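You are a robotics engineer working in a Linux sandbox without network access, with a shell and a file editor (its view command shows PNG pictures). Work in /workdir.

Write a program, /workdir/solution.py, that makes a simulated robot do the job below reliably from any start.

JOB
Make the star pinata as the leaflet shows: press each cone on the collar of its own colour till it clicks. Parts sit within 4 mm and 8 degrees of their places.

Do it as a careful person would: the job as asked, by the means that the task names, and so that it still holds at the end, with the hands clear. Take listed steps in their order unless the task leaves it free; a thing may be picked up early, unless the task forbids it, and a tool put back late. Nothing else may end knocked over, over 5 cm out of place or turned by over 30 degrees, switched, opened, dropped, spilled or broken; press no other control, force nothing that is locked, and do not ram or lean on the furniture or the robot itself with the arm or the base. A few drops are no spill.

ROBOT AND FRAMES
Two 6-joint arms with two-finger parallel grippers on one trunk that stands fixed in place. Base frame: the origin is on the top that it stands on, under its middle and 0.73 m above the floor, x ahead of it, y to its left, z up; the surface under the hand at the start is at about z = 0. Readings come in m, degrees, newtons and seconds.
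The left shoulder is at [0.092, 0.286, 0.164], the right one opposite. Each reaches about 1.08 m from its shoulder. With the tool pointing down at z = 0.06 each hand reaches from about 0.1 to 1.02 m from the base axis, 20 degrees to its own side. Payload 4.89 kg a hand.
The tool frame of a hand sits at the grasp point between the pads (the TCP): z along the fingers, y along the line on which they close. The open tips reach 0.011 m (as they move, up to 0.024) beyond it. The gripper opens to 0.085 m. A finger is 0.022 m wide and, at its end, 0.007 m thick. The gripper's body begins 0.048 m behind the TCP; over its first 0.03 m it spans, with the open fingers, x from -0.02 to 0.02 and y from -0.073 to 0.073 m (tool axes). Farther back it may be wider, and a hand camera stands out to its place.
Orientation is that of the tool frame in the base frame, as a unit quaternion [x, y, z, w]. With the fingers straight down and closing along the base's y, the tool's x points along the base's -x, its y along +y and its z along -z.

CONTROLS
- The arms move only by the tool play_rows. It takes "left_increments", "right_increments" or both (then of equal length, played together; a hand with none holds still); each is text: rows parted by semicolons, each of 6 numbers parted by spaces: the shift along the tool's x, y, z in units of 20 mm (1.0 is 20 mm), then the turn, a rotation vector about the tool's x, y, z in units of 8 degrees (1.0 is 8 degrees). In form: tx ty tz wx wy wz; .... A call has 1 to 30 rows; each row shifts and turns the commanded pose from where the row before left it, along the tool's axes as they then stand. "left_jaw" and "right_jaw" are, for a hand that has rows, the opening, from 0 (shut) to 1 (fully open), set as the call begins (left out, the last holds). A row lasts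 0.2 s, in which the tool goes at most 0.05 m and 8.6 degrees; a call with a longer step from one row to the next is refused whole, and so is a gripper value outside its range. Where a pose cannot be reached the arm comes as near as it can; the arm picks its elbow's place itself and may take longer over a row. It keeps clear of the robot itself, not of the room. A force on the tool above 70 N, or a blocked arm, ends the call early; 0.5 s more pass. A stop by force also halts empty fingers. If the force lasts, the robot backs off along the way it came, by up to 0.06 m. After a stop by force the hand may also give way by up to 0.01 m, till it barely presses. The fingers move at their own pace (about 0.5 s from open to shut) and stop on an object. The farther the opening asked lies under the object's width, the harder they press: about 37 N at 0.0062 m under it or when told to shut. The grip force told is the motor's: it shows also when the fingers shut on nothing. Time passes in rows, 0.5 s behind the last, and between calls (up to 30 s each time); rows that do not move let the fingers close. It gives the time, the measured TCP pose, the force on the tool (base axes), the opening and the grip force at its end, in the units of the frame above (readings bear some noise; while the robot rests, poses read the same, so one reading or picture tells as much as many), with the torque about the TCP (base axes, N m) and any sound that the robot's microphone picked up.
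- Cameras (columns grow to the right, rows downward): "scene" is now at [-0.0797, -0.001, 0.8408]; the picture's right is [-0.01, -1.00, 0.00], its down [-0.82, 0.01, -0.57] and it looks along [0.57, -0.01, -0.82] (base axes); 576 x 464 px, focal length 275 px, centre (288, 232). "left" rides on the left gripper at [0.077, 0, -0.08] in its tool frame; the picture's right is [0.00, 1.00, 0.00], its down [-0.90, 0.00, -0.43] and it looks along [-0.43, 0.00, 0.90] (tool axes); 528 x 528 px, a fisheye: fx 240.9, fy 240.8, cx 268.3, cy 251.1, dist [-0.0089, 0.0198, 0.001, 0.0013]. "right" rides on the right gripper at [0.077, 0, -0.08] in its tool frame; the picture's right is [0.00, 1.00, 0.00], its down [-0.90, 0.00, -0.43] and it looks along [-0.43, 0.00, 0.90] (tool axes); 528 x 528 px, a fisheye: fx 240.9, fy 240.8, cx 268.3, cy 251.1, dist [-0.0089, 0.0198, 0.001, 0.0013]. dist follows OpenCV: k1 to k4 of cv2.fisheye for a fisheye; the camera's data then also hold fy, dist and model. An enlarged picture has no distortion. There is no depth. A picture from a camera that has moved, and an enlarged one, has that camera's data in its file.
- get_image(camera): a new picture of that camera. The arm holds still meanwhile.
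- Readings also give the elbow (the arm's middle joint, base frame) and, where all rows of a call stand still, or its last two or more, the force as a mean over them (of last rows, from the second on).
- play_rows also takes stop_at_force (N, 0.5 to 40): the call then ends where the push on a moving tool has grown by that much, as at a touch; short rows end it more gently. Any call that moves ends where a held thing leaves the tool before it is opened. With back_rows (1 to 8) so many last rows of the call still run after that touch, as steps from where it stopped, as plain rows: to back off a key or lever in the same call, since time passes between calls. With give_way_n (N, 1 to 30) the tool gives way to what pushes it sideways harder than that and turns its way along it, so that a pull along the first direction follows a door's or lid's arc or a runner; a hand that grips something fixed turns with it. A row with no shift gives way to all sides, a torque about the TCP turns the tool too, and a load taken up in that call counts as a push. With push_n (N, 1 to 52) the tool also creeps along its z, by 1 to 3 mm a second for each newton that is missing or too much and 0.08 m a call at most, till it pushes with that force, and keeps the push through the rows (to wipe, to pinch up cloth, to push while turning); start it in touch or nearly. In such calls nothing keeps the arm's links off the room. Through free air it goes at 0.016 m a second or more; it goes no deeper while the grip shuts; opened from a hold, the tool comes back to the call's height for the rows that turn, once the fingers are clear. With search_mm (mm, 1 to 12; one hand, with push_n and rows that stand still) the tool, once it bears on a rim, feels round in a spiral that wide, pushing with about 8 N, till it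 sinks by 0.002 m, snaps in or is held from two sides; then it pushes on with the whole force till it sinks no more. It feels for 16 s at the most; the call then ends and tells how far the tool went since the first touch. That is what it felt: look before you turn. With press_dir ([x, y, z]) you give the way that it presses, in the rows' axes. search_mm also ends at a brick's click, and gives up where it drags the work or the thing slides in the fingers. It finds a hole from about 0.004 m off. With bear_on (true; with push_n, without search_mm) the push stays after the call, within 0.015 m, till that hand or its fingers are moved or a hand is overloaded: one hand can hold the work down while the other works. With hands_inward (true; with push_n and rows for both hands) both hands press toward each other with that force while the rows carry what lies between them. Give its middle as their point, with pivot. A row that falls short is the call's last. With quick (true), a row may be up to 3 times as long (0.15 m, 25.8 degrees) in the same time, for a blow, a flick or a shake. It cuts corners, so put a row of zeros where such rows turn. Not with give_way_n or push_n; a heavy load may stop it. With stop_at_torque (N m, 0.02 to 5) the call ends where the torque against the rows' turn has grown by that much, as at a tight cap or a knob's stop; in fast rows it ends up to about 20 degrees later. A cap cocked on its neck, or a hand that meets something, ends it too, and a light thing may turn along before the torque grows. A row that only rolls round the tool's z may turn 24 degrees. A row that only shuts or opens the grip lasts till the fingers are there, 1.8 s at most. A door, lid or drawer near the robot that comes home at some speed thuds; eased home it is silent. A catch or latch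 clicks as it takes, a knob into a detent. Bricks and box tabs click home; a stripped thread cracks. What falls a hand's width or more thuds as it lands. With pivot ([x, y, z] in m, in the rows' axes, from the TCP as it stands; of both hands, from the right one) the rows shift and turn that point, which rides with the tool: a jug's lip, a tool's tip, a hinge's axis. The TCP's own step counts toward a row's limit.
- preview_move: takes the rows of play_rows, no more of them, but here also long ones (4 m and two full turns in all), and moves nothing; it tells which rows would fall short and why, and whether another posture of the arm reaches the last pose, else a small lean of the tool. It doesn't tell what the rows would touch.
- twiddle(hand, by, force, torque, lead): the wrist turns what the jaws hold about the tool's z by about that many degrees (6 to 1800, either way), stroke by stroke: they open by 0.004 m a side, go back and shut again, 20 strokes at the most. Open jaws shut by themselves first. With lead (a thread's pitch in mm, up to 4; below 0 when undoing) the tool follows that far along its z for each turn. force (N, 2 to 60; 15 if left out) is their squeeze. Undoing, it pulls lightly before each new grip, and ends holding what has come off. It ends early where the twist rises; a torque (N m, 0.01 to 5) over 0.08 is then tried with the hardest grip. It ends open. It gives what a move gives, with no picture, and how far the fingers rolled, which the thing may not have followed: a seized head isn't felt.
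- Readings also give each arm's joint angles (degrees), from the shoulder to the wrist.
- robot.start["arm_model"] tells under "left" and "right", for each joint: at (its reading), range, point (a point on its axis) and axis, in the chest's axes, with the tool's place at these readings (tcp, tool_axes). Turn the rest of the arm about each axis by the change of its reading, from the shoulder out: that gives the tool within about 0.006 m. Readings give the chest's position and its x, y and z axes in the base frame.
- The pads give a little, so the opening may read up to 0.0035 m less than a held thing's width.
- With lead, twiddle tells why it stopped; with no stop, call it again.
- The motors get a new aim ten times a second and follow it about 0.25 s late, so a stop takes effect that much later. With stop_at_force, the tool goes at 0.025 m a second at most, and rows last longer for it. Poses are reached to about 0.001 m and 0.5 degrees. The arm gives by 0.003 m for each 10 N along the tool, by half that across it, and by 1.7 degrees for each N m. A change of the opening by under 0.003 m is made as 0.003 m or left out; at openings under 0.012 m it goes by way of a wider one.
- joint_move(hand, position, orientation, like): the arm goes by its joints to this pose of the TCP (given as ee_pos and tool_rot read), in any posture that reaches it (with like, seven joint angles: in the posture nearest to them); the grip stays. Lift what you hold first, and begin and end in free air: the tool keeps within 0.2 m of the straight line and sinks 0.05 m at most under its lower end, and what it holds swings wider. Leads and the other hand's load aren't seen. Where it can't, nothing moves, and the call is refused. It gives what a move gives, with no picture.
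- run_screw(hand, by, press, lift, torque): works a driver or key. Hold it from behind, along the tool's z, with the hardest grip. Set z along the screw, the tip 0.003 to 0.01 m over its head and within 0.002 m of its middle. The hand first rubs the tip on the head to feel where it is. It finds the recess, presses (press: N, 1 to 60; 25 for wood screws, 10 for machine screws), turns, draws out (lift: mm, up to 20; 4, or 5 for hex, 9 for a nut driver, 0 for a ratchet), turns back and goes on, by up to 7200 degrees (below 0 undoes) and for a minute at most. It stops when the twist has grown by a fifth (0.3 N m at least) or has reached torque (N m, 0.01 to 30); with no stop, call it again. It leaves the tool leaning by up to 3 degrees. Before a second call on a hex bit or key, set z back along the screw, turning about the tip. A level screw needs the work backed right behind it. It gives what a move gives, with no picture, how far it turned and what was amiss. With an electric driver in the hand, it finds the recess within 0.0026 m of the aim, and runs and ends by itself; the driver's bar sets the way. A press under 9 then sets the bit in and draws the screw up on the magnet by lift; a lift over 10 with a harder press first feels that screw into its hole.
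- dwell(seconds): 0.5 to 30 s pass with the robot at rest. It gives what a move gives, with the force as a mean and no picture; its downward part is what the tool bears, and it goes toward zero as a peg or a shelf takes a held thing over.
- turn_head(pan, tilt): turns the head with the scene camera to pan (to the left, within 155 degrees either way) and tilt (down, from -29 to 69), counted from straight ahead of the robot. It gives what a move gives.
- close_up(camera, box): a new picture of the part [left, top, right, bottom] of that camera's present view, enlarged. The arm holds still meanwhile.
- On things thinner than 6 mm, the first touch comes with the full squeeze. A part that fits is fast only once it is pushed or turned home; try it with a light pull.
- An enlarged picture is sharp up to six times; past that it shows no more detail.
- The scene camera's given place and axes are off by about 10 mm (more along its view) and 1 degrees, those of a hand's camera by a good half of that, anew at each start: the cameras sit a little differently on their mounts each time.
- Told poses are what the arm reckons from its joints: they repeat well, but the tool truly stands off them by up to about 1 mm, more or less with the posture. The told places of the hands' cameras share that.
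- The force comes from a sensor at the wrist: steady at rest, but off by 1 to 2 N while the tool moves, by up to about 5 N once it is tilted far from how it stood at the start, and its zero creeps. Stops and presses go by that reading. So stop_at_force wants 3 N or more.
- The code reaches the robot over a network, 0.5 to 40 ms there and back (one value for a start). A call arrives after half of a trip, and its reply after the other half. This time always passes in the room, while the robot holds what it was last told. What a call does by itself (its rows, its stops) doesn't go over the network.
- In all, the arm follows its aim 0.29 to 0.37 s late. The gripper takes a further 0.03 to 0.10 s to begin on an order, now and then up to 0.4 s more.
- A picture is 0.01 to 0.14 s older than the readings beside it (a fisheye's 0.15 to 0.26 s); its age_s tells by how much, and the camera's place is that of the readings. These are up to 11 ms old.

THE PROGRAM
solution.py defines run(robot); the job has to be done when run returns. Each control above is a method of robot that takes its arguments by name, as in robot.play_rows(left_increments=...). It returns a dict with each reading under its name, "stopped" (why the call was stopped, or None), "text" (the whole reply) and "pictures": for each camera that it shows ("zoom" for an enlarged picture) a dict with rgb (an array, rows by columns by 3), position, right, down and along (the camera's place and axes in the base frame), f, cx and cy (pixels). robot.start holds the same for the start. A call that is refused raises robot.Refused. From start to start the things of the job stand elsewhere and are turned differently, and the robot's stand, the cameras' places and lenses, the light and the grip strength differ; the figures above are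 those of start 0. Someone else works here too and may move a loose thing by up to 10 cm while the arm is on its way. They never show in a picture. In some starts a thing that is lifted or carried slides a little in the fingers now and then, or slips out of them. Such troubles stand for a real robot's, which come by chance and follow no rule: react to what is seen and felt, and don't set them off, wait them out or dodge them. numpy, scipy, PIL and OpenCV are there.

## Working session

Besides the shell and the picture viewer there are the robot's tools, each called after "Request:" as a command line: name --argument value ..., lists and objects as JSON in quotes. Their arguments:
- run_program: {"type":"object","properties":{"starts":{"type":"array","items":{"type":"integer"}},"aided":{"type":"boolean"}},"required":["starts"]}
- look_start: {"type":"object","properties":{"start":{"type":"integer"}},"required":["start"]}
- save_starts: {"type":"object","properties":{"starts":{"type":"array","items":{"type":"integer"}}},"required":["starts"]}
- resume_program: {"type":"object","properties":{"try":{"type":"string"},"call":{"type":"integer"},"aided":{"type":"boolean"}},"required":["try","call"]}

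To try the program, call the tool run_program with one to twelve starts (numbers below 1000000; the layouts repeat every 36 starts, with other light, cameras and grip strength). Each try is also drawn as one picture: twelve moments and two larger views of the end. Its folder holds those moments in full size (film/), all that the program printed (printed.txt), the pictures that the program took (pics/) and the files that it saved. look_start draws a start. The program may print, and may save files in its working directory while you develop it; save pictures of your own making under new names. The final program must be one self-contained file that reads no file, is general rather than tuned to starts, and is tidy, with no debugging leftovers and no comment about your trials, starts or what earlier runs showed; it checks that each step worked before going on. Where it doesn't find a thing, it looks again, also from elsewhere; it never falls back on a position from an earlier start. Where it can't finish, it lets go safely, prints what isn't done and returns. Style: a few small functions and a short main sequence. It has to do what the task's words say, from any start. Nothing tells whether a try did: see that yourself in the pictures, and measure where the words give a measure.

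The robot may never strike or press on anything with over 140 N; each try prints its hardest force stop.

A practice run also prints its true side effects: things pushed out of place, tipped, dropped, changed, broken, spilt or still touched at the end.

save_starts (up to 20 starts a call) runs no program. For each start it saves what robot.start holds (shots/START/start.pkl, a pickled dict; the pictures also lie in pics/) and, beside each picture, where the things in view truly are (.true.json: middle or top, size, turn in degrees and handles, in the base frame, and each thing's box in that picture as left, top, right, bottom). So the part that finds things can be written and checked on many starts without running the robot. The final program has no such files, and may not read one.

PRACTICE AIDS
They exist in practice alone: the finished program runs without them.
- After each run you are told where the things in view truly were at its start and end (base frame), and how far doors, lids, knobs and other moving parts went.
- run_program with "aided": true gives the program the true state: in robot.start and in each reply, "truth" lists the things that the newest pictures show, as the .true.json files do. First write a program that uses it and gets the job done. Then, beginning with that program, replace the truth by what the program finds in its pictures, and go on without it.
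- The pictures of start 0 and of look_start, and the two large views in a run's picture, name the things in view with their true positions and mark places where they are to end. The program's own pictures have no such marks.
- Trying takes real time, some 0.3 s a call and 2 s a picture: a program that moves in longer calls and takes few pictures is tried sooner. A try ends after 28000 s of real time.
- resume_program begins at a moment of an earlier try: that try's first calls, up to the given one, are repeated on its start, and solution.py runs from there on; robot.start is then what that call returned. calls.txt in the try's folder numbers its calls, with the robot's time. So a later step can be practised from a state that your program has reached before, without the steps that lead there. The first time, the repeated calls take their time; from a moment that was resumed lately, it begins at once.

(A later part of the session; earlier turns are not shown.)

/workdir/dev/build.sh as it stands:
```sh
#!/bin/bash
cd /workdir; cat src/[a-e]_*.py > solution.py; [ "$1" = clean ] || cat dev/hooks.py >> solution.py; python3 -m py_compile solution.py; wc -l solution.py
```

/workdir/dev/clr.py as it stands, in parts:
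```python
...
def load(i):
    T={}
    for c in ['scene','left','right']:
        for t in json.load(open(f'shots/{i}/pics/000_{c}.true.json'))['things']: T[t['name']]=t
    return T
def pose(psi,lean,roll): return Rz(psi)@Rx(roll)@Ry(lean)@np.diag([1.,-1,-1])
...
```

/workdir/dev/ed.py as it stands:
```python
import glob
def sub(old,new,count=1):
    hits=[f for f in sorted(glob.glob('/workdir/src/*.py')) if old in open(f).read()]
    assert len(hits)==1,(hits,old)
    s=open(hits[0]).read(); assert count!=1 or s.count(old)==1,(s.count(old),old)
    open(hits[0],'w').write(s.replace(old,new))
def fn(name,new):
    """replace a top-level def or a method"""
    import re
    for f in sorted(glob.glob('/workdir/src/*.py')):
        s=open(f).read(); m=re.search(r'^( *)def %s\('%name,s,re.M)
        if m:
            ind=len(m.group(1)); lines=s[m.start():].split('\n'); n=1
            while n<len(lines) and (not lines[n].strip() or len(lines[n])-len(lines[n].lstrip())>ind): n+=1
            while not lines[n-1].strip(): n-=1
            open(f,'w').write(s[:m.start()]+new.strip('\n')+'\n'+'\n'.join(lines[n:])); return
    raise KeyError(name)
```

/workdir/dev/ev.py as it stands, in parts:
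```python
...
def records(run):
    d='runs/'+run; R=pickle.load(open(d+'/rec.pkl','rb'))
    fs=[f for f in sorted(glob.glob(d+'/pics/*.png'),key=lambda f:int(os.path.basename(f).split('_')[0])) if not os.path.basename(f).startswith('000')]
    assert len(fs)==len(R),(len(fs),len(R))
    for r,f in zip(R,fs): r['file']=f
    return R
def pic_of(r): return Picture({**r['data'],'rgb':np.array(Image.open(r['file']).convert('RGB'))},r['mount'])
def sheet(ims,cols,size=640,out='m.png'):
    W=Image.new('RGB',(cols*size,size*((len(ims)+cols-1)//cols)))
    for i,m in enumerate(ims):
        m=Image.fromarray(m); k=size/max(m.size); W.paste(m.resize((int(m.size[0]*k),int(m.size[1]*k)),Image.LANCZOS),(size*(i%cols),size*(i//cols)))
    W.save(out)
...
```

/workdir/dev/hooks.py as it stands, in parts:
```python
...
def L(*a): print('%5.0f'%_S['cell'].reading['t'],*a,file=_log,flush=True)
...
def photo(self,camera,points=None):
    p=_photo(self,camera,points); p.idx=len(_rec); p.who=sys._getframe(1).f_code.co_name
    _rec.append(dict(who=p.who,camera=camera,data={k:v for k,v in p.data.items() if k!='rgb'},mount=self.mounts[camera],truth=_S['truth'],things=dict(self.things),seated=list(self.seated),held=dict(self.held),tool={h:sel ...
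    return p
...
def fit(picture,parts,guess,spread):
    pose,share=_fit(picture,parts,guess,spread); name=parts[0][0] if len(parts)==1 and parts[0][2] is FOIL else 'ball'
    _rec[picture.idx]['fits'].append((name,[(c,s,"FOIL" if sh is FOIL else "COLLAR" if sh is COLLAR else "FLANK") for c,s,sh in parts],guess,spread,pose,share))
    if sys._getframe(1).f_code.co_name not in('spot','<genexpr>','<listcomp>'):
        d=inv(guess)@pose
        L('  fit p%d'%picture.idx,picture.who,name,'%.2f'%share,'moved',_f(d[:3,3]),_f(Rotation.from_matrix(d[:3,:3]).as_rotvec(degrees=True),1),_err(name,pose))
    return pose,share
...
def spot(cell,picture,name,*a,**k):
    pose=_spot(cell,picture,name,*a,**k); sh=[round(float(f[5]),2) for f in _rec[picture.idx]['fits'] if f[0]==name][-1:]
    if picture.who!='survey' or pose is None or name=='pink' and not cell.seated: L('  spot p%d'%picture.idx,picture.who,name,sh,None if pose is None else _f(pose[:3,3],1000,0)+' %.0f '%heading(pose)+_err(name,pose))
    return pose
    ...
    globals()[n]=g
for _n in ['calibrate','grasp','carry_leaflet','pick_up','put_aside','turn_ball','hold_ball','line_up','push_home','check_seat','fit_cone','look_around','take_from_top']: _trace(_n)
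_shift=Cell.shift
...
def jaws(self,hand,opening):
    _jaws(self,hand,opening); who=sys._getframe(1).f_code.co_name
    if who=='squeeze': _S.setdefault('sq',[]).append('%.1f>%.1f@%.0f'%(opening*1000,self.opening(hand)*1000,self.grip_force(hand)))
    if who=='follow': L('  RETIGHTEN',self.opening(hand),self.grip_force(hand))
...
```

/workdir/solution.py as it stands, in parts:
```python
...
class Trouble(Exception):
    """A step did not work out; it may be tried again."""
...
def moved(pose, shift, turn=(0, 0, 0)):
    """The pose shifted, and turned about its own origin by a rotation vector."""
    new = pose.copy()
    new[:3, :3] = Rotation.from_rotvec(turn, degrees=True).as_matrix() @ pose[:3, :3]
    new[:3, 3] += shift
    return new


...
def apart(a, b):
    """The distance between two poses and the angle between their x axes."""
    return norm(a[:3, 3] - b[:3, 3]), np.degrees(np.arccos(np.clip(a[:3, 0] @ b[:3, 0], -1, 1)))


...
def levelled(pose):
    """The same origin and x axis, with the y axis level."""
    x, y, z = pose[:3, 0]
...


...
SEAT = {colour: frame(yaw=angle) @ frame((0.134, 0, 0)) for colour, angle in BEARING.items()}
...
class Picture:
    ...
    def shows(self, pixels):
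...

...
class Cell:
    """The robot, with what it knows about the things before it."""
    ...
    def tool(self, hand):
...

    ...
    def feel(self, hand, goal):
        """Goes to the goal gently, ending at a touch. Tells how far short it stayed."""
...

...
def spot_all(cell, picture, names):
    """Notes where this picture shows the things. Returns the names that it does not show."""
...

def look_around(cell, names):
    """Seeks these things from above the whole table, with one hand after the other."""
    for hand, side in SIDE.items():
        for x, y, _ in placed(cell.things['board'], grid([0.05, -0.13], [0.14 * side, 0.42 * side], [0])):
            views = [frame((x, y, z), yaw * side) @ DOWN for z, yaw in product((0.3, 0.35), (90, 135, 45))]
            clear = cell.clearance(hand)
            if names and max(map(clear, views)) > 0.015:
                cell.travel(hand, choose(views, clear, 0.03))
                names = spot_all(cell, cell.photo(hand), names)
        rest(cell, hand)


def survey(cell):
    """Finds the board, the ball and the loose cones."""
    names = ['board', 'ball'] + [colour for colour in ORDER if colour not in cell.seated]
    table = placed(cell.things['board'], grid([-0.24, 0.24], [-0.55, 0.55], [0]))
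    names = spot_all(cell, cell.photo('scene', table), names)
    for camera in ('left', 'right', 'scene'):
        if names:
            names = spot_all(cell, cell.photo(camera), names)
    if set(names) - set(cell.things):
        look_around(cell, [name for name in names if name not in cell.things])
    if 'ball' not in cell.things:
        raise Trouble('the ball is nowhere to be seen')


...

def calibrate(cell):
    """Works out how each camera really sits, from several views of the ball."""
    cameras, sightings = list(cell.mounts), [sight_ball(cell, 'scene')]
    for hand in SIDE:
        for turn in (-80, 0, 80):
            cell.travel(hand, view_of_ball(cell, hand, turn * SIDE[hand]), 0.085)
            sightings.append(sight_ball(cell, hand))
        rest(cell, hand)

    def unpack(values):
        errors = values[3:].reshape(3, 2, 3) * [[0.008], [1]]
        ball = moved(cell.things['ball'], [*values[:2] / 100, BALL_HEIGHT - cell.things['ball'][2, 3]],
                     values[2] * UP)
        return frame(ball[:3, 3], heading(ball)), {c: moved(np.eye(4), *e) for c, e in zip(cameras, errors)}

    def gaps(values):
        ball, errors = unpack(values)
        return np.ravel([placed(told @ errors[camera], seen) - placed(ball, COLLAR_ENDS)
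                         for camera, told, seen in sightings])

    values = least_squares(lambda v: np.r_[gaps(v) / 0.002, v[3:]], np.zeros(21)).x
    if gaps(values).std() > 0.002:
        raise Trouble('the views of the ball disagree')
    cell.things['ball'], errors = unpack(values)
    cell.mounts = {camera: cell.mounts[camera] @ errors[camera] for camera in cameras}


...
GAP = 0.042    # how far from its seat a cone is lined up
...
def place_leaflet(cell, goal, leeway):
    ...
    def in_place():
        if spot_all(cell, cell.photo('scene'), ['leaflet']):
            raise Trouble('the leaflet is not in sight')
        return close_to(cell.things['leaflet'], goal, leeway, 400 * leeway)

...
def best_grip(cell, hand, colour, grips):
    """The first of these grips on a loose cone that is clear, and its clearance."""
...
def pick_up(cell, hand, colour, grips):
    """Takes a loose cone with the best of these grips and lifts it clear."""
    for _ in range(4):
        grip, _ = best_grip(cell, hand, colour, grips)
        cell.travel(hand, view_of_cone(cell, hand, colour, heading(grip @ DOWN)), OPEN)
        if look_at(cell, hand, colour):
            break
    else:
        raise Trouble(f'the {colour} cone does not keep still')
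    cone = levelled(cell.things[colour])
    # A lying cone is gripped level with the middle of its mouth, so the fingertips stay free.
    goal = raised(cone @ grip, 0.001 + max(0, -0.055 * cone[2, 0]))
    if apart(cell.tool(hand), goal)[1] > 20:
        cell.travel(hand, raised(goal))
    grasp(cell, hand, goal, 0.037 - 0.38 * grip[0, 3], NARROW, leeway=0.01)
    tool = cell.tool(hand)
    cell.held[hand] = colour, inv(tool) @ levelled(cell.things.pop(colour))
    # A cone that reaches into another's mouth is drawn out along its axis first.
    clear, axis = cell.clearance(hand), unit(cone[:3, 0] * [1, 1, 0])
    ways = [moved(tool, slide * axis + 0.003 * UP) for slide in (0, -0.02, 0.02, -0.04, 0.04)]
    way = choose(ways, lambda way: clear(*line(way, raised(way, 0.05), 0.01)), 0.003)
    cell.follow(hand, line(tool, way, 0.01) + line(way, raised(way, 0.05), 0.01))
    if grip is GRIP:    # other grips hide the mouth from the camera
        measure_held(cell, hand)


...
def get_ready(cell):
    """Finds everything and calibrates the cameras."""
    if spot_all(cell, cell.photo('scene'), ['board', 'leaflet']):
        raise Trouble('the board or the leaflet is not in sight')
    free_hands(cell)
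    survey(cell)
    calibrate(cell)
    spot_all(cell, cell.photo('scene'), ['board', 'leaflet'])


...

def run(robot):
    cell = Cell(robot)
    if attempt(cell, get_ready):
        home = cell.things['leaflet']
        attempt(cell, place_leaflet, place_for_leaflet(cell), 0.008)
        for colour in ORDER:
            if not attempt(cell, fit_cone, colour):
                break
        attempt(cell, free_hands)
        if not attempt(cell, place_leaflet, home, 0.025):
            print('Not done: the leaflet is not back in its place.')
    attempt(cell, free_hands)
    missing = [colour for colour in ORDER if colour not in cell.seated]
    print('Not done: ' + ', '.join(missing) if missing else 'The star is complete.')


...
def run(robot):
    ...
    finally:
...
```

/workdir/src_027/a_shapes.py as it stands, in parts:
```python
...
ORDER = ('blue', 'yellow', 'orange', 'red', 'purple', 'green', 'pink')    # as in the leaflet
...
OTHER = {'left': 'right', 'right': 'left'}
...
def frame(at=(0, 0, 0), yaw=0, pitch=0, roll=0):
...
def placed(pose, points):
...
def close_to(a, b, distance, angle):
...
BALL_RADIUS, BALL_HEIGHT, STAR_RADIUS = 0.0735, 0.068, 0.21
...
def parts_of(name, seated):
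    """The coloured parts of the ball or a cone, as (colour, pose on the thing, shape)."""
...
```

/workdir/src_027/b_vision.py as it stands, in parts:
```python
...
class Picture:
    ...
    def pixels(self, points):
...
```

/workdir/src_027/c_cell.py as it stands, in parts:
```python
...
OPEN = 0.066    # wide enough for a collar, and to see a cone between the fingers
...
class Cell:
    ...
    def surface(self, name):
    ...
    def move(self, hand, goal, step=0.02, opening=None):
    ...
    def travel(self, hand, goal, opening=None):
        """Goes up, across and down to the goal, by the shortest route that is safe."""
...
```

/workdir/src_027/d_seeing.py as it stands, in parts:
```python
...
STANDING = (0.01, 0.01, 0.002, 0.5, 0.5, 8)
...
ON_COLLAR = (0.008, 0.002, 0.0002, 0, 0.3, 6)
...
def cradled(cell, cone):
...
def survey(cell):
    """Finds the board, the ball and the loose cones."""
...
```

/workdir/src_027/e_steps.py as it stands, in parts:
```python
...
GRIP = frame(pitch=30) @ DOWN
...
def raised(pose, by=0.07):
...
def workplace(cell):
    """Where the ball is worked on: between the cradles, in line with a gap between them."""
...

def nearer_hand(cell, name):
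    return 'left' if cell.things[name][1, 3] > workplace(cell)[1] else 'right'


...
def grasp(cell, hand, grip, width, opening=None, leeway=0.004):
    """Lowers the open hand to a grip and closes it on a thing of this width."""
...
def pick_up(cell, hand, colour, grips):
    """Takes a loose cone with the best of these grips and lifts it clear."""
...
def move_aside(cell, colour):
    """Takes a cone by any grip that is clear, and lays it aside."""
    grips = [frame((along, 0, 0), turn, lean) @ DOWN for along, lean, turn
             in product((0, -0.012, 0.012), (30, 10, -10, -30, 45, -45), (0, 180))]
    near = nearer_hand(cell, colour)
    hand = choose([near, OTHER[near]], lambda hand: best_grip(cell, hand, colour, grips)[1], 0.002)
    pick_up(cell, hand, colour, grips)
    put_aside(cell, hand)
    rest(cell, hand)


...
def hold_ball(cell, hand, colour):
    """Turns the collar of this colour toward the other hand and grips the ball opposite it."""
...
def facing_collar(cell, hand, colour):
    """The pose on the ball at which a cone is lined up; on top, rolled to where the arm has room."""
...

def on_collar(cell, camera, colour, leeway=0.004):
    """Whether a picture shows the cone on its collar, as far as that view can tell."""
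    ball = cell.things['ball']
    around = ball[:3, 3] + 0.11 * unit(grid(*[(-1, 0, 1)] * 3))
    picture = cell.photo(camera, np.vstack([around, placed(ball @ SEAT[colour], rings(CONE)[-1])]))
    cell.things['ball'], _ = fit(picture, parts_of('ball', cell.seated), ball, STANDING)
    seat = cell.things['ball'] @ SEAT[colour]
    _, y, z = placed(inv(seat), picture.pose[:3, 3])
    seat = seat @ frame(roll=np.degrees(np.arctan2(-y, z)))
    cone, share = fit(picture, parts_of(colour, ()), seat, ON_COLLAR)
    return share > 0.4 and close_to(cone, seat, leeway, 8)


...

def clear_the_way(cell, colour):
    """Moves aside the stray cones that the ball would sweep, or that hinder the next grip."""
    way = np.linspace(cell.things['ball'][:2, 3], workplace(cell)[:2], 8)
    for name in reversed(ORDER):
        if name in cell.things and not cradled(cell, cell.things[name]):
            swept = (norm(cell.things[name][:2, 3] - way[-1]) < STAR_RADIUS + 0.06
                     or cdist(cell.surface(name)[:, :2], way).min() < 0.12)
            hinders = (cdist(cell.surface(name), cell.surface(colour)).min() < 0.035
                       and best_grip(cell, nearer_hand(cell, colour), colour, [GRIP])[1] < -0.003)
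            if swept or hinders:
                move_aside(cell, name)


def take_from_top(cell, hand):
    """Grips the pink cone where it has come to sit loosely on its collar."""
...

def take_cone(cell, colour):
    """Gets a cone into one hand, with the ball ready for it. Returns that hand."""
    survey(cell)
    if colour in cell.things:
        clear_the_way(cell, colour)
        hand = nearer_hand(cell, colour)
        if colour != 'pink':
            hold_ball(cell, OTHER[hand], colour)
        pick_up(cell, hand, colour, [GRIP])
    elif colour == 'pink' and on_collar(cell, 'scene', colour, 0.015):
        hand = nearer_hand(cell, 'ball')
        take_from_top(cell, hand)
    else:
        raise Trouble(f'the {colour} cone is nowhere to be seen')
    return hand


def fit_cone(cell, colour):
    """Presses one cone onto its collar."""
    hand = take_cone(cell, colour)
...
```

View /workdir/m.png

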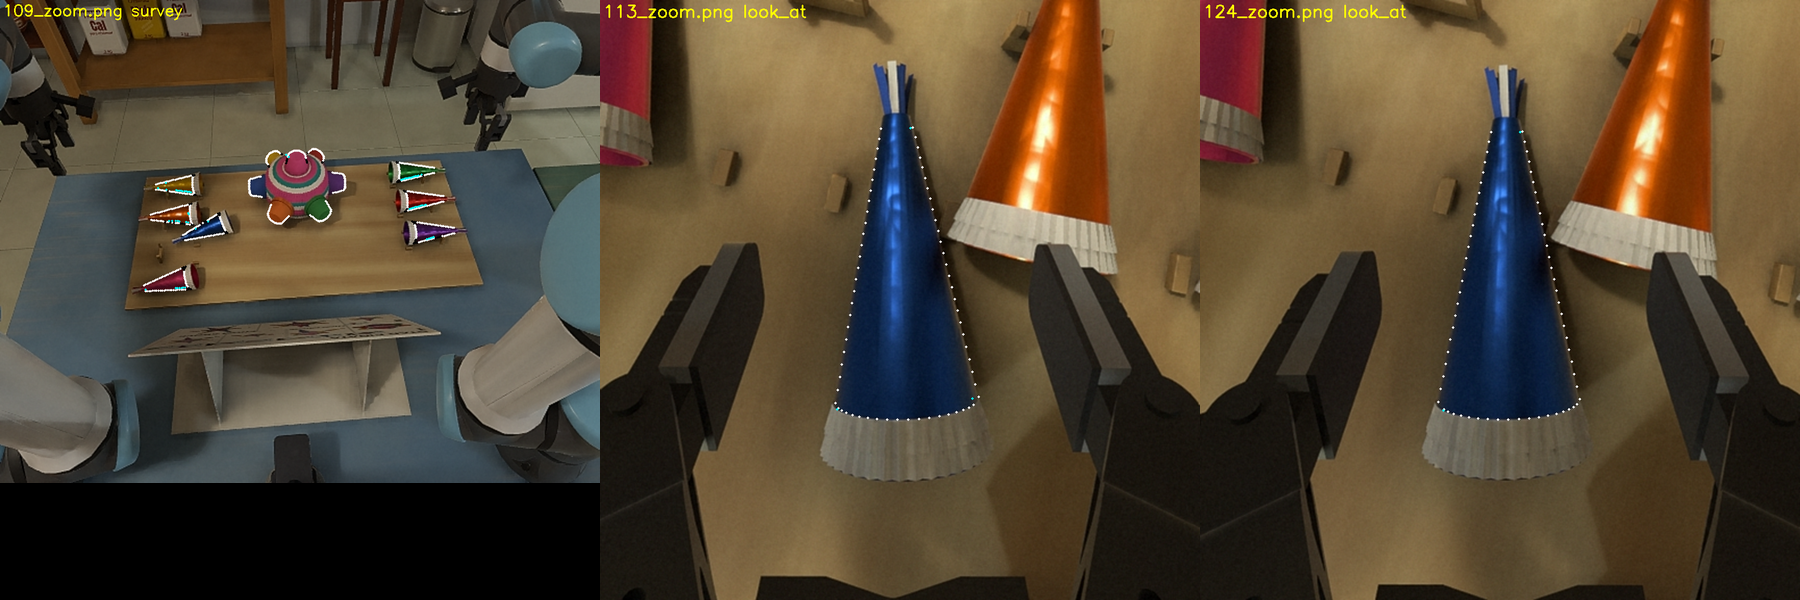

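```bash
cd /workdir && python3 - <<'E'
import sys; sys.path.insert(0,'/workdir/dev')
from ed import *
sub("""        raise Trouble(f'the {colour} cone does not keep still')
    cone = levelled(cell.things[colour])
""","""        raise Trouble(f'the {colour} cone does not keep still')
    cone, (grip, _) = levelled(cell.things[colour]), best_grip(cell, hand, colour, grips)
""")
sub('''def look_around(cell, names):''','''def look_for(cell, names, area=None):
    """Seeks these things with each camera in turn. Returns the names that none of them shows."""
    for camera, points in (('scene', area), ('left', None), ('right', None), ('scene', None)):
        if names:
            names = spot_all(cell, cell.photo(camera, points), names)
    return names


def look_around(cell, names):''')
sub("""    names = spot_all(cell, cell.photo('scene', table), names)
    for camera in ('left', 'right', 'scene'):
        if names:
            names = spot_all(cell, cell.photo(camera), names)
    if set(names) - set(cell.things):
        look_around(cell, [name for name in names if name not in cell.things])
""","""    lost = [name for name in look_for(cell, names, table) if name not in cell.things]
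    if lost:
        look_around(cell, lost)
""")
sub("""        if spot_all(cell, cell.photo('scene'), ['leaflet']):""","""        if look_for(cell, ['leaflet']):""")
sub("""    if spot_all(cell, cell.photo('scene'), ['board', 'leaflet']):""","""    if look_for(cell, ['board', 'leaflet']):""")
sub("""    calibrate(cell)
    spot_all(cell, cell.photo('scene'), ['board', 'leaflet'])""","""    calibrate(cell)
    look_for(cell, ['board', 'leaflet'])""")
E
sed -i "s/picture.who!='survey' or/picture.who!='look_for' or name in FOOTPRINT and not cell.seated or/" dev/hooks.py
cat > dev/x2.py <<'E'

import os
_start=int(os.getcwd().split('start')[-1]) if 'start' in os.getcwd() else int(open('/workdir/dev/start.txt').read())
_plan={47:dict(yellow='perch',pink='perch'),49:dict(blue='before',green='before',pink='before'),55:dict(red='perch',purple='carry',pink='carry'),63:dict(orange='carry',green='perch',pink='perch')}.get(_start,{})
def _drop(cell,hand,why):
    L('FORCED DROP',why,cell.held[hand][0]); _plan.pop(cell.held[hand][0]); cell.jaws(hand,0.06); raise Trouble('forced drop')
_ph=push_home
def push_home(cell,hand):
    c=cell.held[hand][0]
    if _plan.get(c)=='perch':
        cell.feel(hand, moved(cell.tool(hand), -GAP*(cell.things['ball']@SEAT[c])[:3,0])); _drop(cell,hand,'perch')
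    if _plan.get(c)=='before': _drop(cell,hand,'before')
    return _ph(cell,hand)
_follow=Cell.follow
def follow(self,hand,path,opening=None):
    if hand in self.held and _plan.get(self.held[hand][0])=='carry' and sys._getframe(2).f_code.co_name=='line_up':
        _follow(self,hand,path[:max(1,len(path)*2//3)],opening); _drop(self,hand,'carry')
    return _follow(self,hand,path,opening)
Cell.follow=follow
_gr=get_ready
def get_ready(cell):
    _gr(cell)
    if _start in(49,63):
        keep=dict(cell.things)
        for n in ('green','pink','blue'):
            del cell.things[n]; look_around(cell,[n]); L('FOUND',n,n in cell.things and apart(cell.things[n],keep[n])); cell.things=dict(keep)
        _sa=globals()['spot_all']; globals()['spot_all']=lambda cell,p,names: names
        look_around(cell,['green']); globals()['spot_all']=_sa
E
dev/build.sh; cat dev/x2.py >> solution.py; grep -n "getcwd\|cwd" runs/027_start17/printed.txt | head -2; ls runs/027_start17
```

```text
1197 solution.py
calls.txt
debug.txt
film
film.png
pics
printed.txt
rec.pkl
solution.py
```

```bash
cd /workdir && python3 - <<'E'
import pickle,numpy as np
K={s:[round(float(v),4) for h in('left','right') for v in pickle.load(open(f'runs/027_start{s}/rec.pkl','rb'))[0]['tool'][h][:3,3]] for s in (47,49,55,63)}
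print(K)
s=open('dev/x2.py').read().split('\n')
s[1]='_K=%r; _start=None; _plan={}'%K
s[2]='_run2=run'
plan=s[3].replace('_plan=','').replace('.get(_start,{})','')
s[3]='''def run(robot):
    global _start
    p=np.r_[robot.start['left_ee_pos'],robot.start['right_ee_pos']]; _start=min(_K,key=lambda k:norm(p-_K[k])); _plan.update(%s[_start]); _run2(robot)'''%plan
open('dev/x2.py','w').write('\n'.join(s))
E
dev/build.sh; cat dev/x2.py >> solution.py; python3 -m py_compile solution.py
```

```text
{47: [0.5191, 0.2129, 0.3894, 0.5566, -0.2284, 0.3359], 49: [0.5173, 0.316, 0.3352, 0.553, -0.2326, 0.3575], 55: [0.5202, 0.2094, 0.3971, 0.5395, -0.1541, 0.3728], 63: [0.5074, 0.3248, 0.3593, 0.5477, -0.1224, 0.3147]}
1197 solution.py
```

Request:
run_program --starts '[47,49,55,63]' --aided true

```text
start 47: the program ran to its end; ended at 996 s after 491 calls; force stops 0; side effects: none; picture: runs/028_start47/film.png
truly, at the start (base frame, m): pinata ball middle [0.522, 0.011, 0.068], turned -111.0 degrees; red cone middle [0.565, -0.341, 0.037], turned 90.0 degrees; yellow cone middle [0.655, 0.245, 0.037], turned 90.0 degrees; blue cone middle [0.475, 0.245, 0.037], turned 90.0 degrees; orange cone middle [0.565, 0.245, 0.037], turned 90.0 degrees; green cone middle [0.655, -0.341, 0.037], turned 90.0 degrees; purple cone middle [0.475, -0.341, 0.037], turned 90.0 degrees; pink cone middle [0.37, 0.309, 0.023], turned 153.0 degrees; pinata board middle [0.535, -0.048, 0.019], turned 90.0 degrees
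truly, at the end (base frame, m): pinata ball middle [0.609, -0.044, 0.068], turned 30.0 degrees; red cone middle [0.733, 0.029, 0.067], turned 120.0 degrees; yellow cone middle [0.608, 0.1, 0.067], turned 0.0 degrees; blue cone middle [0.484, 0.027, 0.067], turned 59.0 degrees; orange cone middle [0.485, -0.117, 0.067], turned -60.0 degrees; green cone middle [0.61, -0.188, 0.067], turned 0.0 degrees; purple cone middle [0.734, -0.115, 0.067], turned 60.0 degrees; pink cone middle [0.609, -0.044, 0.197], turned 129.0 degrees; pinata board middle [0.535, -0.048, 0.019], turned 90.0 degrees; coconut bar middle [0.56, -0.741, 0.009], turned 5.0 degrees
Trouble: forced drop
Trouble: forced drop
Trouble: the pink one is not in sight
Trouble: the pink one is not in sight
Trouble: the pink one is not in sight
Trouble: the pink one is not in sight
Trouble: the pink one is not in sight
Not done: pink

start 49: the program ran to its end; ended at 1112 s after 596 calls; force stops 0; side effects: none; picture: runs/028_start49/film.png
truly, at the start (base frame, m): pinata ball middle [0.429, -0.042, 0.068], turned -9.0 degrees; red cone middle [0.515, -0.291, 0.037], turned 90.0 degrees; yellow cone middle [0.605, 0.295, 0.037], turned 90.0 degrees; blue cone middle [0.425, 0.295, 0.037], turned 90.0 degrees; orange cone middle [0.515, 0.295, 0.037], turned 90.0 degrees; green cone middle [0.605, -0.291, 0.037], turned 90.0 degrees; purple cone middle [0.425, -0.291, 0.037], turned 90.0 degrees; pink cone middle [0.324, 0.139, 0.024], turned 31.0 degrees; pinata board middle [0.485, 0.002, 0.019], turned 90.0 degrees
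truly, at the end (base frame, m): pinata ball middle [0.562, 0.002, 0.068], turned 30.0 degrees; red cone middle [0.687, 0.073, 0.067], turned -60.0 degrees; yellow cone middle [0.563, 0.146, 0.067], turned 180.0 degrees; blue cone middle [0.438, 0.075, 0.067], turned -120.0 degrees; orange cone middle [0.437, -0.069, 0.067], turned -60.0 degrees; green cone middle [0.561, -0.142, 0.067], turned 0.0 degrees; purple cone middle [0.686, -0.071, 0.067], turned -120.0 degrees; pink cone middle [0.562, 0.002, 0.197], turned 125.0 degrees; pinata board middle [0.485, 0.002, 0.019], turned 90.0 degrees
Trouble: forced drop
Trouble: forced drop
Trouble: the right hand did not get there (stopped in row 9 (right hand): the held thing left the tool; the commanded pose is now the measured one)
Trouble: forced drop
Trouble: the pink one is not in sight
Trouble: the pink one is not in sight
Trouble: the pink one is not in sight
Trouble: the pink one is not in sight
Trouble: the pink one is not in sight
Not done: pink

start 55: the program ran to its end; ended at 1016 s after 535 calls; force stops 0; side effects: none; picture: runs/028_start55/film.png
truly, at the start (base frame, m): pinata ball middle [0.489, -0.02, 0.068], turned -59.0 degrees; red cone middle [0.565, -0.341, 0.037], turned 90.0 degrees; yellow cone middle [0.655, 0.245, 0.037], turned 90.0 degrees; blue cone middle [0.475, 0.245, 0.037], turned 90.0 degrees; orange cone middle [0.565, 0.245, 0.037], turned 90.0 degrees; green cone middle [0.655, -0.341, 0.037], turned 90.0 degrees; purple cone middle [0.475, -0.341, 0.037], turned 90.0 degrees; pink cone middle [0.73, 0.092, 0.019], turned -60.0 degrees; pinata board middle [0.535, -0.048, 0.019], turned 90.0 degrees
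truly, at the end (base frame, m): pinata ball middle [0.611, -0.048, 0.068], turned 28.0 degrees; red cone middle [0.738, 0.02, 0.067], turned 118.0 degrees; yellow cone middle [0.616, 0.096, 0.067], turned -2.0 degrees; blue cone middle [0.489, 0.028, 0.067], turned 58.0 degrees; orange cone middle [0.484, -0.116, 0.067], turned 118.0 degrees; green cone middle [0.607, -0.192, 0.067], turned 178.0 degrees; purple cone middle [0.733, -0.124, 0.067], turned 58.0 degrees; pink cone middle [0.611, -0.048, 0.196], turned 111.0 degrees; pinata leaflet middle [0.201, 0.079, 0.133], turned 100.0 degrees; pinata board middle [0.535, -0.048, 0.019], turned 90.0 degrees; coconut bar middle [0.56, -0.741, 0.009], turned 5.0 degrees
Trouble: forced drop
Trouble: forced drop
Trouble: forced drop
The star is complete.

start 63: the program ran to its end; ended at 1204 s after 593 calls; force stops 0; side effects: none; picture: runs/028_start63/film.png
truly, at the start (base frame, m): pinata ball middle [0.464, 0.056, 0.068], turned 131.0 degrees; red cone middle [0.565, -0.241, 0.037], turned 90.0 degrees; yellow cone middle [0.655, 0.345, 0.037], turned 90.0 degrees; blue cone middle [0.475, 0.345, 0.037], turned 90.0 degrees; orange cone middle [0.565, 0.345, 0.037], turned 90.0 degrees; green cone middle [0.655, -0.241, 0.037], turned 90.0 degrees; purple cone middle [0.475, -0.241, 0.037], turned 90.0 degrees; pink cone middle [0.357, 0.244, 0.023], turned 28.0 degrees; pinata board middle [0.535, 0.052, 0.019], turned 90.0 degrees
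truly, at the end (base frame, m): pinata ball middle [0.609, 0.051, 0.068], turned 31.0 degrees; red cone middle [0.733, 0.125, 0.067], turned 121.0 degrees; yellow cone middle [0.607, 0.195, 0.067], turned -179.0 degrees; blue cone middle [0.484, 0.121, 0.067], turned -118.0 degrees; orange cone middle [0.486, -0.022, 0.067], turned -59.0 degrees; green cone middle [0.611, -0.093, 0.067], turned 1.0 degrees; purple cone middle [0.735, -0.019, 0.067], turned 61.0 degrees; pink cone middle [0.609, 0.042, 0.2], turned 131.0 degrees; pinata board middle [0.535, 0.052, 0.019], turned 90.0 degrees; coconut bar middle [0.56, -0.641, 0.009], turned 5.0 degrees; milk fudge middle [0.42, -0.651, 0.009], turned -4.0 degrees; pink gift box right inner wall middle [0.53, -0.718, 0.001], turned to 0.0 degrees (shut 90.0, open 0.0)
truly, parts that move: pink gift box right inner wall turns from 90 (shut) to 0 (open) degrees: 0 at the start, 0 to 0 on the way, 0 at the end
Trouble: forced drop
Trouble: forced drop
Trouble: forced drop
Trouble: the pink one is not in sight
Trouble: the pink one is not in sight
Trouble: the pink one is not in sight
Trouble: the pink one is not in sight
Trouble: the pink one is not in sight
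Not done: pink
```

```bash
cd /workdir && for s in 47 49 55 63; do echo == $s; grep -E "FOUND|look_around" runs/028_start$s/debug.txt | cut -c1-150 | head -20; grep -A7 FORCED runs/028_start$s/debug.txt | grep -v 'TROUBLE in fit' | cut -c1-150; done
```

```text
== 47
  254 FORCED DROP perch yellow
  270 fit_cone yellow #133
  270 pick_up left yellow #134
  277   spot p26 look_at yellow [0.63] (613,101,29) 90 err(-0.5,4.9,-13.9) tilt 101.2/112
  279   spot p27 look_at yellow [0.69] (614,102,29) 91 err(-0.1,6.1,-14.1) tilt 102.6/112
  279 grasp left #138
  292   squeeze 37.0>37.2@0 33.8>34.4@0 30.6>33.6@8 34.1>33.6@8 29.1>33.6@15
--
  813 FORCED DROP perch pink
  825 fit_cone pink #431
  825 pick_up right pink #432
  838   spot p70 look_at pink [] None
  838   spot p71 look_at pink [] None
  838   spot p71 look_at pink [] None
  838   TROUBLE in pick_up the pink one is not in sight
== 49
   53 look_around #22
   56   spot p10 look_around green [] None
   60   spot p11 look_around green [] None
   64   spot p12 look_around green [] None
   70   spot p13 look_around green [0.74] (605,-280,37) -89 err(-0.0,0.4,-0.3) tilt 91.3/90
   74 FOUND green (np.float64(0.024977426191548215), np.float64(3.45349297147102))
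   74 look_around #32
   76   spot p14 look_around pink [0.97] (321,144,28) -32 err(4.8,-0.6,2.6) tilt 96.9/96
   80 FOUND pink (np.float64(0.024956021802797067), np.float64(2.5026000117321225))
   80 look_around #35
   82   spot p15 look_around blue [0.62] (427,286,37) 92 err(1.2,1.4,-0.5) tilt 92.4/90
   86 FOUND blue (np.float64(0.01780639941539893), np.float64(3.8047517261720363))
   86 look_around #38
  190 FORCED DROP before blue
  190    #97 None {'heard': 'thud'}
  205 fit_cone blue #103
  205   spot p30 look_for board [] (487,4,9) -0 err(2.0,2.0) yaw 0.0
  205   spot p30 look_for pink [0.78] (320,145,29) -30 err(0.5,1.5,2.2) tilt 99.9/96
  205 pick_up left blue #104
  212   spot p31 look_at blue [0.84] (568,182,28) 90 err(0.8,1.1,0.8) tilt 99.2/99
--
  781 FORCED DROP before green
  796 fit_cone green #435
  796 pick_up right green #436
  801   spot p72 look_at green [0.85] (565,-175,28) -93 err(0.8,1.5,0.2) tilt 101.4/99
  801 grasp right #438
  816   squeeze 37.0>40.4@8 40.9>40.4@8 35.9>40.4@10 39.9>40.8@2 34.9>40.0@13 38.9>40.4@3 33.9>40.0@15
  816   width 0.04 15.2 off (-0.5,-0.2,-0.2) F [ 1.5 -0.4  0.1]
--
 1013 FORCED DROP before pink
 1025 fit_cone pink #556
 1025 pick_up right pink #557
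 1031   spot p89 look_at pink [] None
 1031   spot p90 look_at pink [] None
 1031   spot p90 look_at pink [] None
 1031   TROUBLE in pick_up the pink one is not in sight
== 55
  462 FORCED DROP perch red
  478 fit_cone red #255
  478 pick_up right red #256
  483   spot p50 look_at red [0.61] (616,-195,29) -89 err(-0.7,-7.5,-13.8) tilt 99.3/112
  483 grasp right #258
  496   squeeze 37.0>37.6@0 33.8>33.5@0 30.6>32.8@6 33.3>32.8@6 28.3>32.8@15
  496   width 0.0328 14.6 off (-0.0,0.3,-0.3) F [-0.6  1.9  0.9]
--
  640 FORCED DROP carry purple
  640    #342 None {'heard': 'thud'}
  642   TROUBLE in line_up forced drop
  656 fit_cone purple #348
  656 pick_up right purple #349
  667   spot p63 look_at purple [0.91] (577,-246,29) -91 err(0.2,-1.7,1.1) tilt 99.6/99
  667 grasp right #352
--
  880 FORCED DROP carry pink
  880    #469 None {'heard': 'thud'}
  882   TROUBLE in line_up forced drop
  890 fit_cone pink #472
  890 pick_up left pink #473
  895   spot p81 look_at pink [0.91] (594,152,28) -107 err(-1.5,-2.2,0.8) tilt 99.3/98
  895 grasp left #475
== 63
   55 look_around #22
   57   spot p10 look_around green [] None
   61   spot p11 look_around green [] None
   68   spot p12 look_around green [0.77] (653,-232,37) -90 err(-1.8,-1.1,-0.3) tilt 91.4/90
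   72 FOUND green (np.float64(0.019770385785516997), np.float64(3.8794993924345094))
   72 look_around #30
   75   spot p13 look_around pink [1.0] (348,253,20) -45 err(-1.5,2.1,-4.7) tilt 97.3/95
   78 FOUND pink (np.float64(0.021922010819318712), np.float64(4.018003181879786))
   78 look_around #33
   81   spot p14 look_around blue [0.7] (476,334,37) 91 err(1.3,-0.2,-0.4) tilt 91.9/90
   84 FOUND blue (np.float64(0.022324042085518265), np.float64(4.744277391876076))
   84 look_around #36
  436 FORCED DROP carry orange
  436    #221 None {'heard': 'thud'}
  437   TROUBLE in line_up forced drop
  452 fit_cone orange #227
  452 pick_up left orange #228
  458   spot p44 look_at orange [0.96] (637,239,29) 110 err(0.1,-0.3,1.5) tilt 98.7/99
  458 grasp left #230
--
  834 FORCED DROP perch green
  851 fit_cone green #440
  851 pick_up right green #441
  857   spot p72 look_at green [0.61] (607,-93,29) -91 err(-2.3,-7.4,-32.5) tilt 99.2/96
  859   spot p73 look_at green [0.46] (608,-96,30) -91 err(-1.0,-10.7,-31.0) tilt 97.7/96
  859 grasp right #445
  874    #454 stopped in row 4 (right hand): the held thing left the tool {}
--
 1024 FORCED DROP perch pink
 1035 fit_cone pink #535
 1035 pick_up left pink #536
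 1049   spot p85 look_at pink [] None
 1049   spot p86 look_at pink [] None
 1049   spot p86 look_at pink [] None
 1049   TROUBLE in pick_up the pink one is not in sight
```

```bash
cd /workdir && python3 - <<'E'
import sys; sys.path.insert(0,'/workdir/dev')
from ed import *
fn('take_from_top','''
def take_from_collar(cell, hand, colour):
    """Grips a cone that sits loosely on its collar, and draws it off."""
    facing = cell.things['ball'] @ facing_collar(cell, hand, colour)
    cone = cell.things[colour] = facing @ frame((0.004 - GAP, 0, 0))
    try:
        cell.travel(hand, raised(cone @ GRIP, 0.1), OPEN)
    finally:
        del cell.things[colour]
    grasp(cell, hand, cone @ GRIP, 0.037)
    cell.held[hand] = colour, inv(cell.tool(hand)) @ cone
    cell.move(hand, facing @ GRIP, 0.005)
''')
fn('take_cone','''
def take_cone(cell, colour):
    """Gets a cone into one hand, with the ball ready for it. Returns that hand."""
    lost = 'ball' in cell.things and colour not in cell.things
    perched = lost and on_collar(cell, 'scene', colour, (0.02, 14))
    if not perched:
        survey(cell)
        if colour not in cell.things:
            raise Trouble(f'the {colour} cone is nowhere to be seen')
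        clear_the_way(cell, colour)
    hand = nearer_hand(cell, cell.things['ball'] @ SEAT[colour] if perched else cell.things[colour])
    if colour != 'pink':
        hold_ball(cell, OTHER[hand], colour)
    if perched:
        take_from_collar(cell, hand, colour)
    else:
        pick_up(cell, hand, colour, [GRIP])
    return hand
''')
sub("""def nearer_hand(cell, name):
    return 'left' if cell.things[name][1, 3] >""","""def nearer_hand(cell, pose):
    return 'left' if pose[1, 3] >""")
sub("near = nearer_hand(cell, colour)","near = nearer_hand(cell, cell.things[colour])")
fn('clear_the_way','''
def clear_the_way(cell, colour):
    """Moves aside the stray cones that the ball would sweep, or that hinder the next grip."""
    way = np.linspace(cell.things['ball'][:2, 3], workplace(cell)[:2], 8)
    for name in reversed(ORDER):
        if name in cell.things and not cradled(cell, cell.things[name]):
            hand = nearer_hand(cell, cell.things[colour])
            swept = (norm(cell.things[name][:2, 3] - way[-1]) < STAR_RADIUS + 0.06
                     or cdist(cell.surface(name)[:, :2], way).min() < 0.12)
            hinders = (cdist(cell.surface(name), cell.surface(colour)).min() < 0.035
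                       and best_grip(cell, hand, colour, [GRIP])[1] < -0.003)
            if swept or hinders:
                move_aside(cell, name)
''')
sub("def on_collar(cell, camera, colour, leeway=0.004):","def on_collar(cell, camera, colour, leeway=(0.004, 8)):")
sub("close_to(cone, seat, leeway, 8)","close_to(cone, seat, *leeway)")
E
sed -i "s/take_from_top/take_from_collar/" dev/hooks.py; cat dev/rp.py; cat > /tmp/v.py <<'E'
exec(open('dev/ev.py').read()); exec(open('src/c_cell.py').read()+open('src/d_seeing.py').read())
ims=[]
for run,idx,c in (('47',25,'yellow'),('47',69,'pink'),('49',30,'blue'),('49',71,'green'),('49',88,'pink'),('55',49,'red'),('55',80,'pink'),('63',71,'green'),('63',84,'pink')):
    R=records('028_start'+run); r=R[idx]; pic=pic_of(r)
    ball,s0=fit(pic,parts_of('ball',r['seated']),r['things']['ball'],STANDING)
    seat=ball@SEAT[c]; _,y,z=placed(inv(seat),pic.pose[:3,3]); seat=seat@frame(roll=np.degrees(np.arctan2(-y,z)))
    cone,share=fit(pic,parts_of(c,()),seat,ON_COLLAR)
    print(run,r['camera'],c,'%.2f %.2f'%(s0,share),np.round(apart(cone,seat),3),r['truth'][c]['tilt'],np.round(r['truth'][c]['centre'],3))
    p=pic.pixels(ball[:3,3]).astype(int); ims.append(np.ascontiguousarray(pic.data['rgb'][max(0,p[1]-130):p[1]+90,max(0,p[0]-150):p[0]+150]))
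sheet(ims,3,450)
E
python3 /tmp/v.py
```

```text
exec(open('dev/ev.py').read()); exec(''.join(open(f).read() for f in sorted(glob.glob('src/[c-e]_*.py'))))
def cell_at(r):
    class Rb: start=pickle.load(open('shots/26/start.pkl','rb'))
    c=Cell(Rb); c.things=dict(r['things']); c.held=dict(r['held']); c.seated=list(r['seated'])
    for h in SIDE: c.reading[h+'_ee_pos']=r['tool'][h][:3,3]; c.reading[h+'_tool_rot']=Rotation.from_matrix(r['tool'][h][:3,:3]).as_quat(); c.reading[h+'_gripper_width']=0.04
    return c
47 scene yellow 0.77 0.22 [ 0.011 10.356] 112 [0.614 0.106 0.041]
47 scene pink 0.71 0.96 [0.002 0.13 ] 0 [ 0.608 -0.044  0.197]
49 scene blue 0.90 0.51 [0.023 8.124] 99 [0.567 0.191 0.026]
49 scene green 0.78 0.62 [0.023 6.703] 99 [ 0.564 -0.187  0.026]
49 scene pink 0.77 0.94 [0.001 0.612] 0 [0.562 0.002 0.197]
55 scene red 0.70 0.57 [1.0000e-02 1.4269e+01] 112 [ 0.617 -0.198  0.041]
55 scene pink 0.68 0.40 [0.021 1.772] 98 [0.592 0.144 0.026]
63 scene green 0.69 0.75 [0.006 5.936] 96 [ 0.609 -0.096  0.06 ]
63 scene pink 0.73 0.97 [0.001 0.383] 0 [0.609 0.051 0.197]
```

View /workdir/m.png

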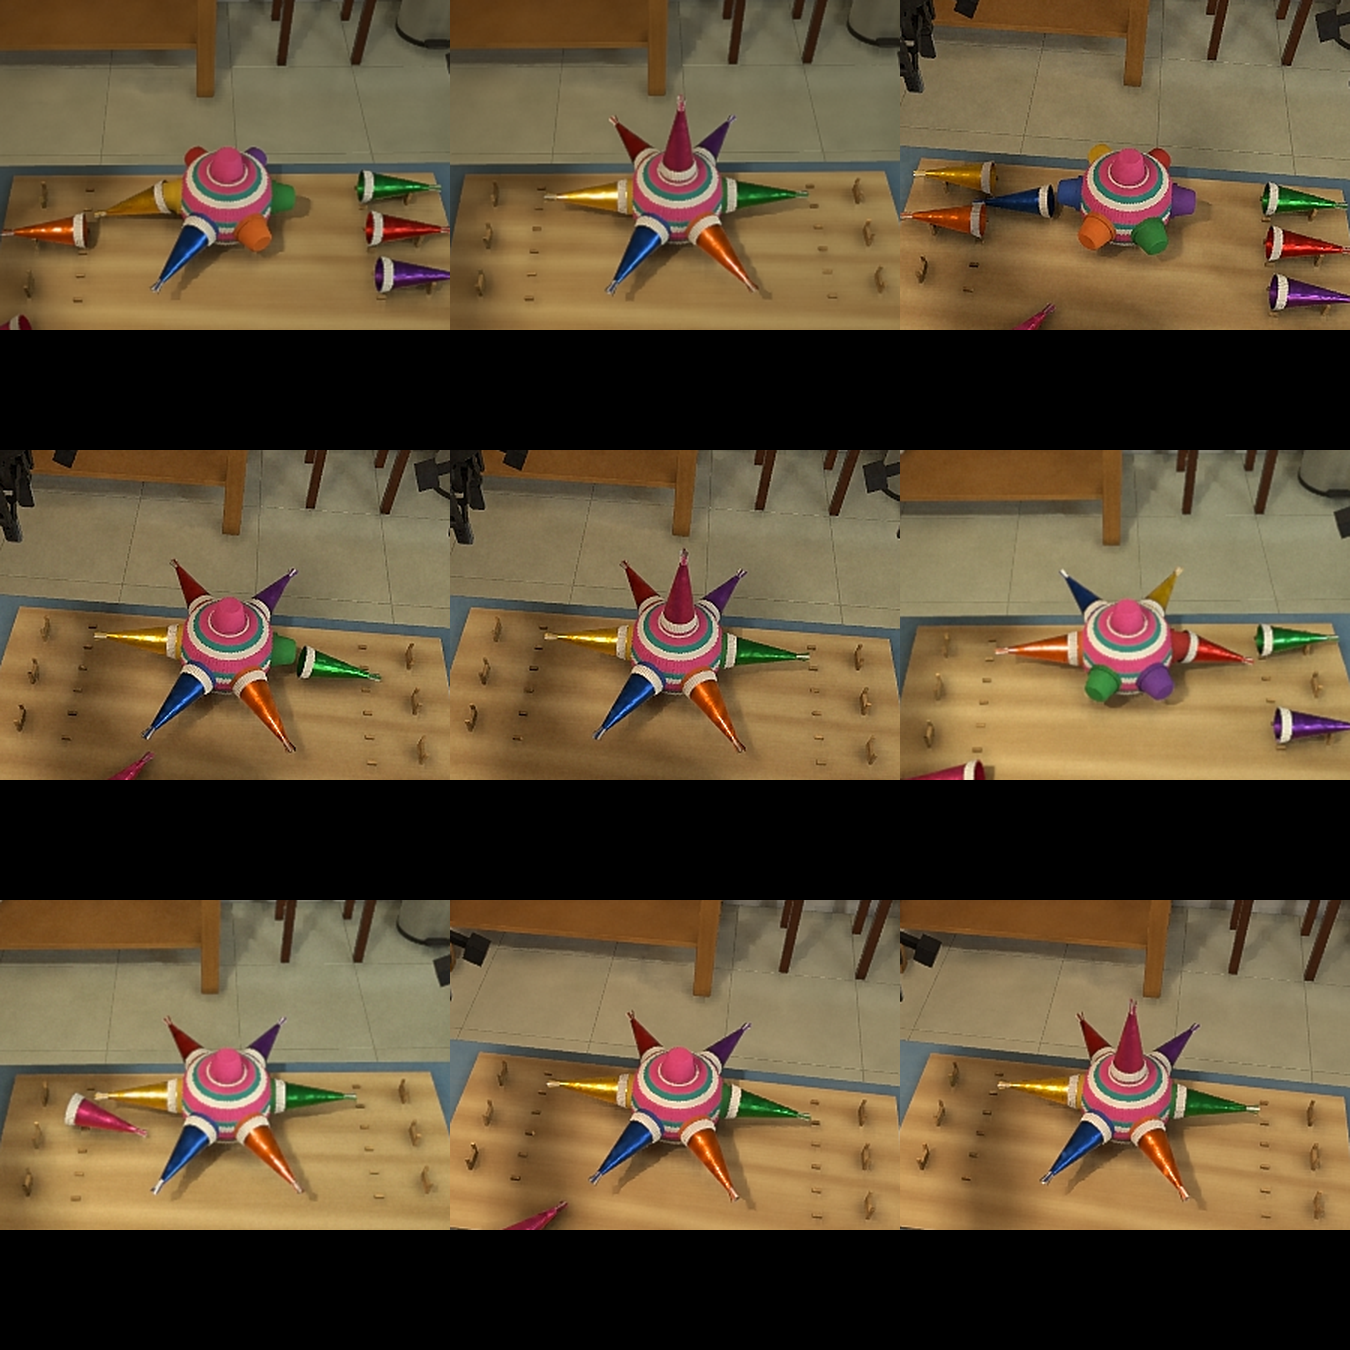

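```bash
cd /workdir && sed -i "s/(0.02, 14))/(0.009, 9))/" src/e_steps.py && python3 - <<'E'
s=open('/workdir/dev/x2.py').read()
s=s[:s.index('_gr=get_ready')]
s=s.replace("63:dict(orange='carry',green='perch',pink='perch')","63:dict(orange='perch',green='perch',purple='perch',pink='perch')").replace("49:dict(blue='before',green='before',pink='before')","49:dict(blue='perch',red='before',purple='carry',pink='before')")
open('/workdir/dev/x2.py','w').write(s)
E
dev/build.sh; cat dev/x2.py >> solution.py; python3 -m py_compile solution.py
```

```text
1201 solution.py
```

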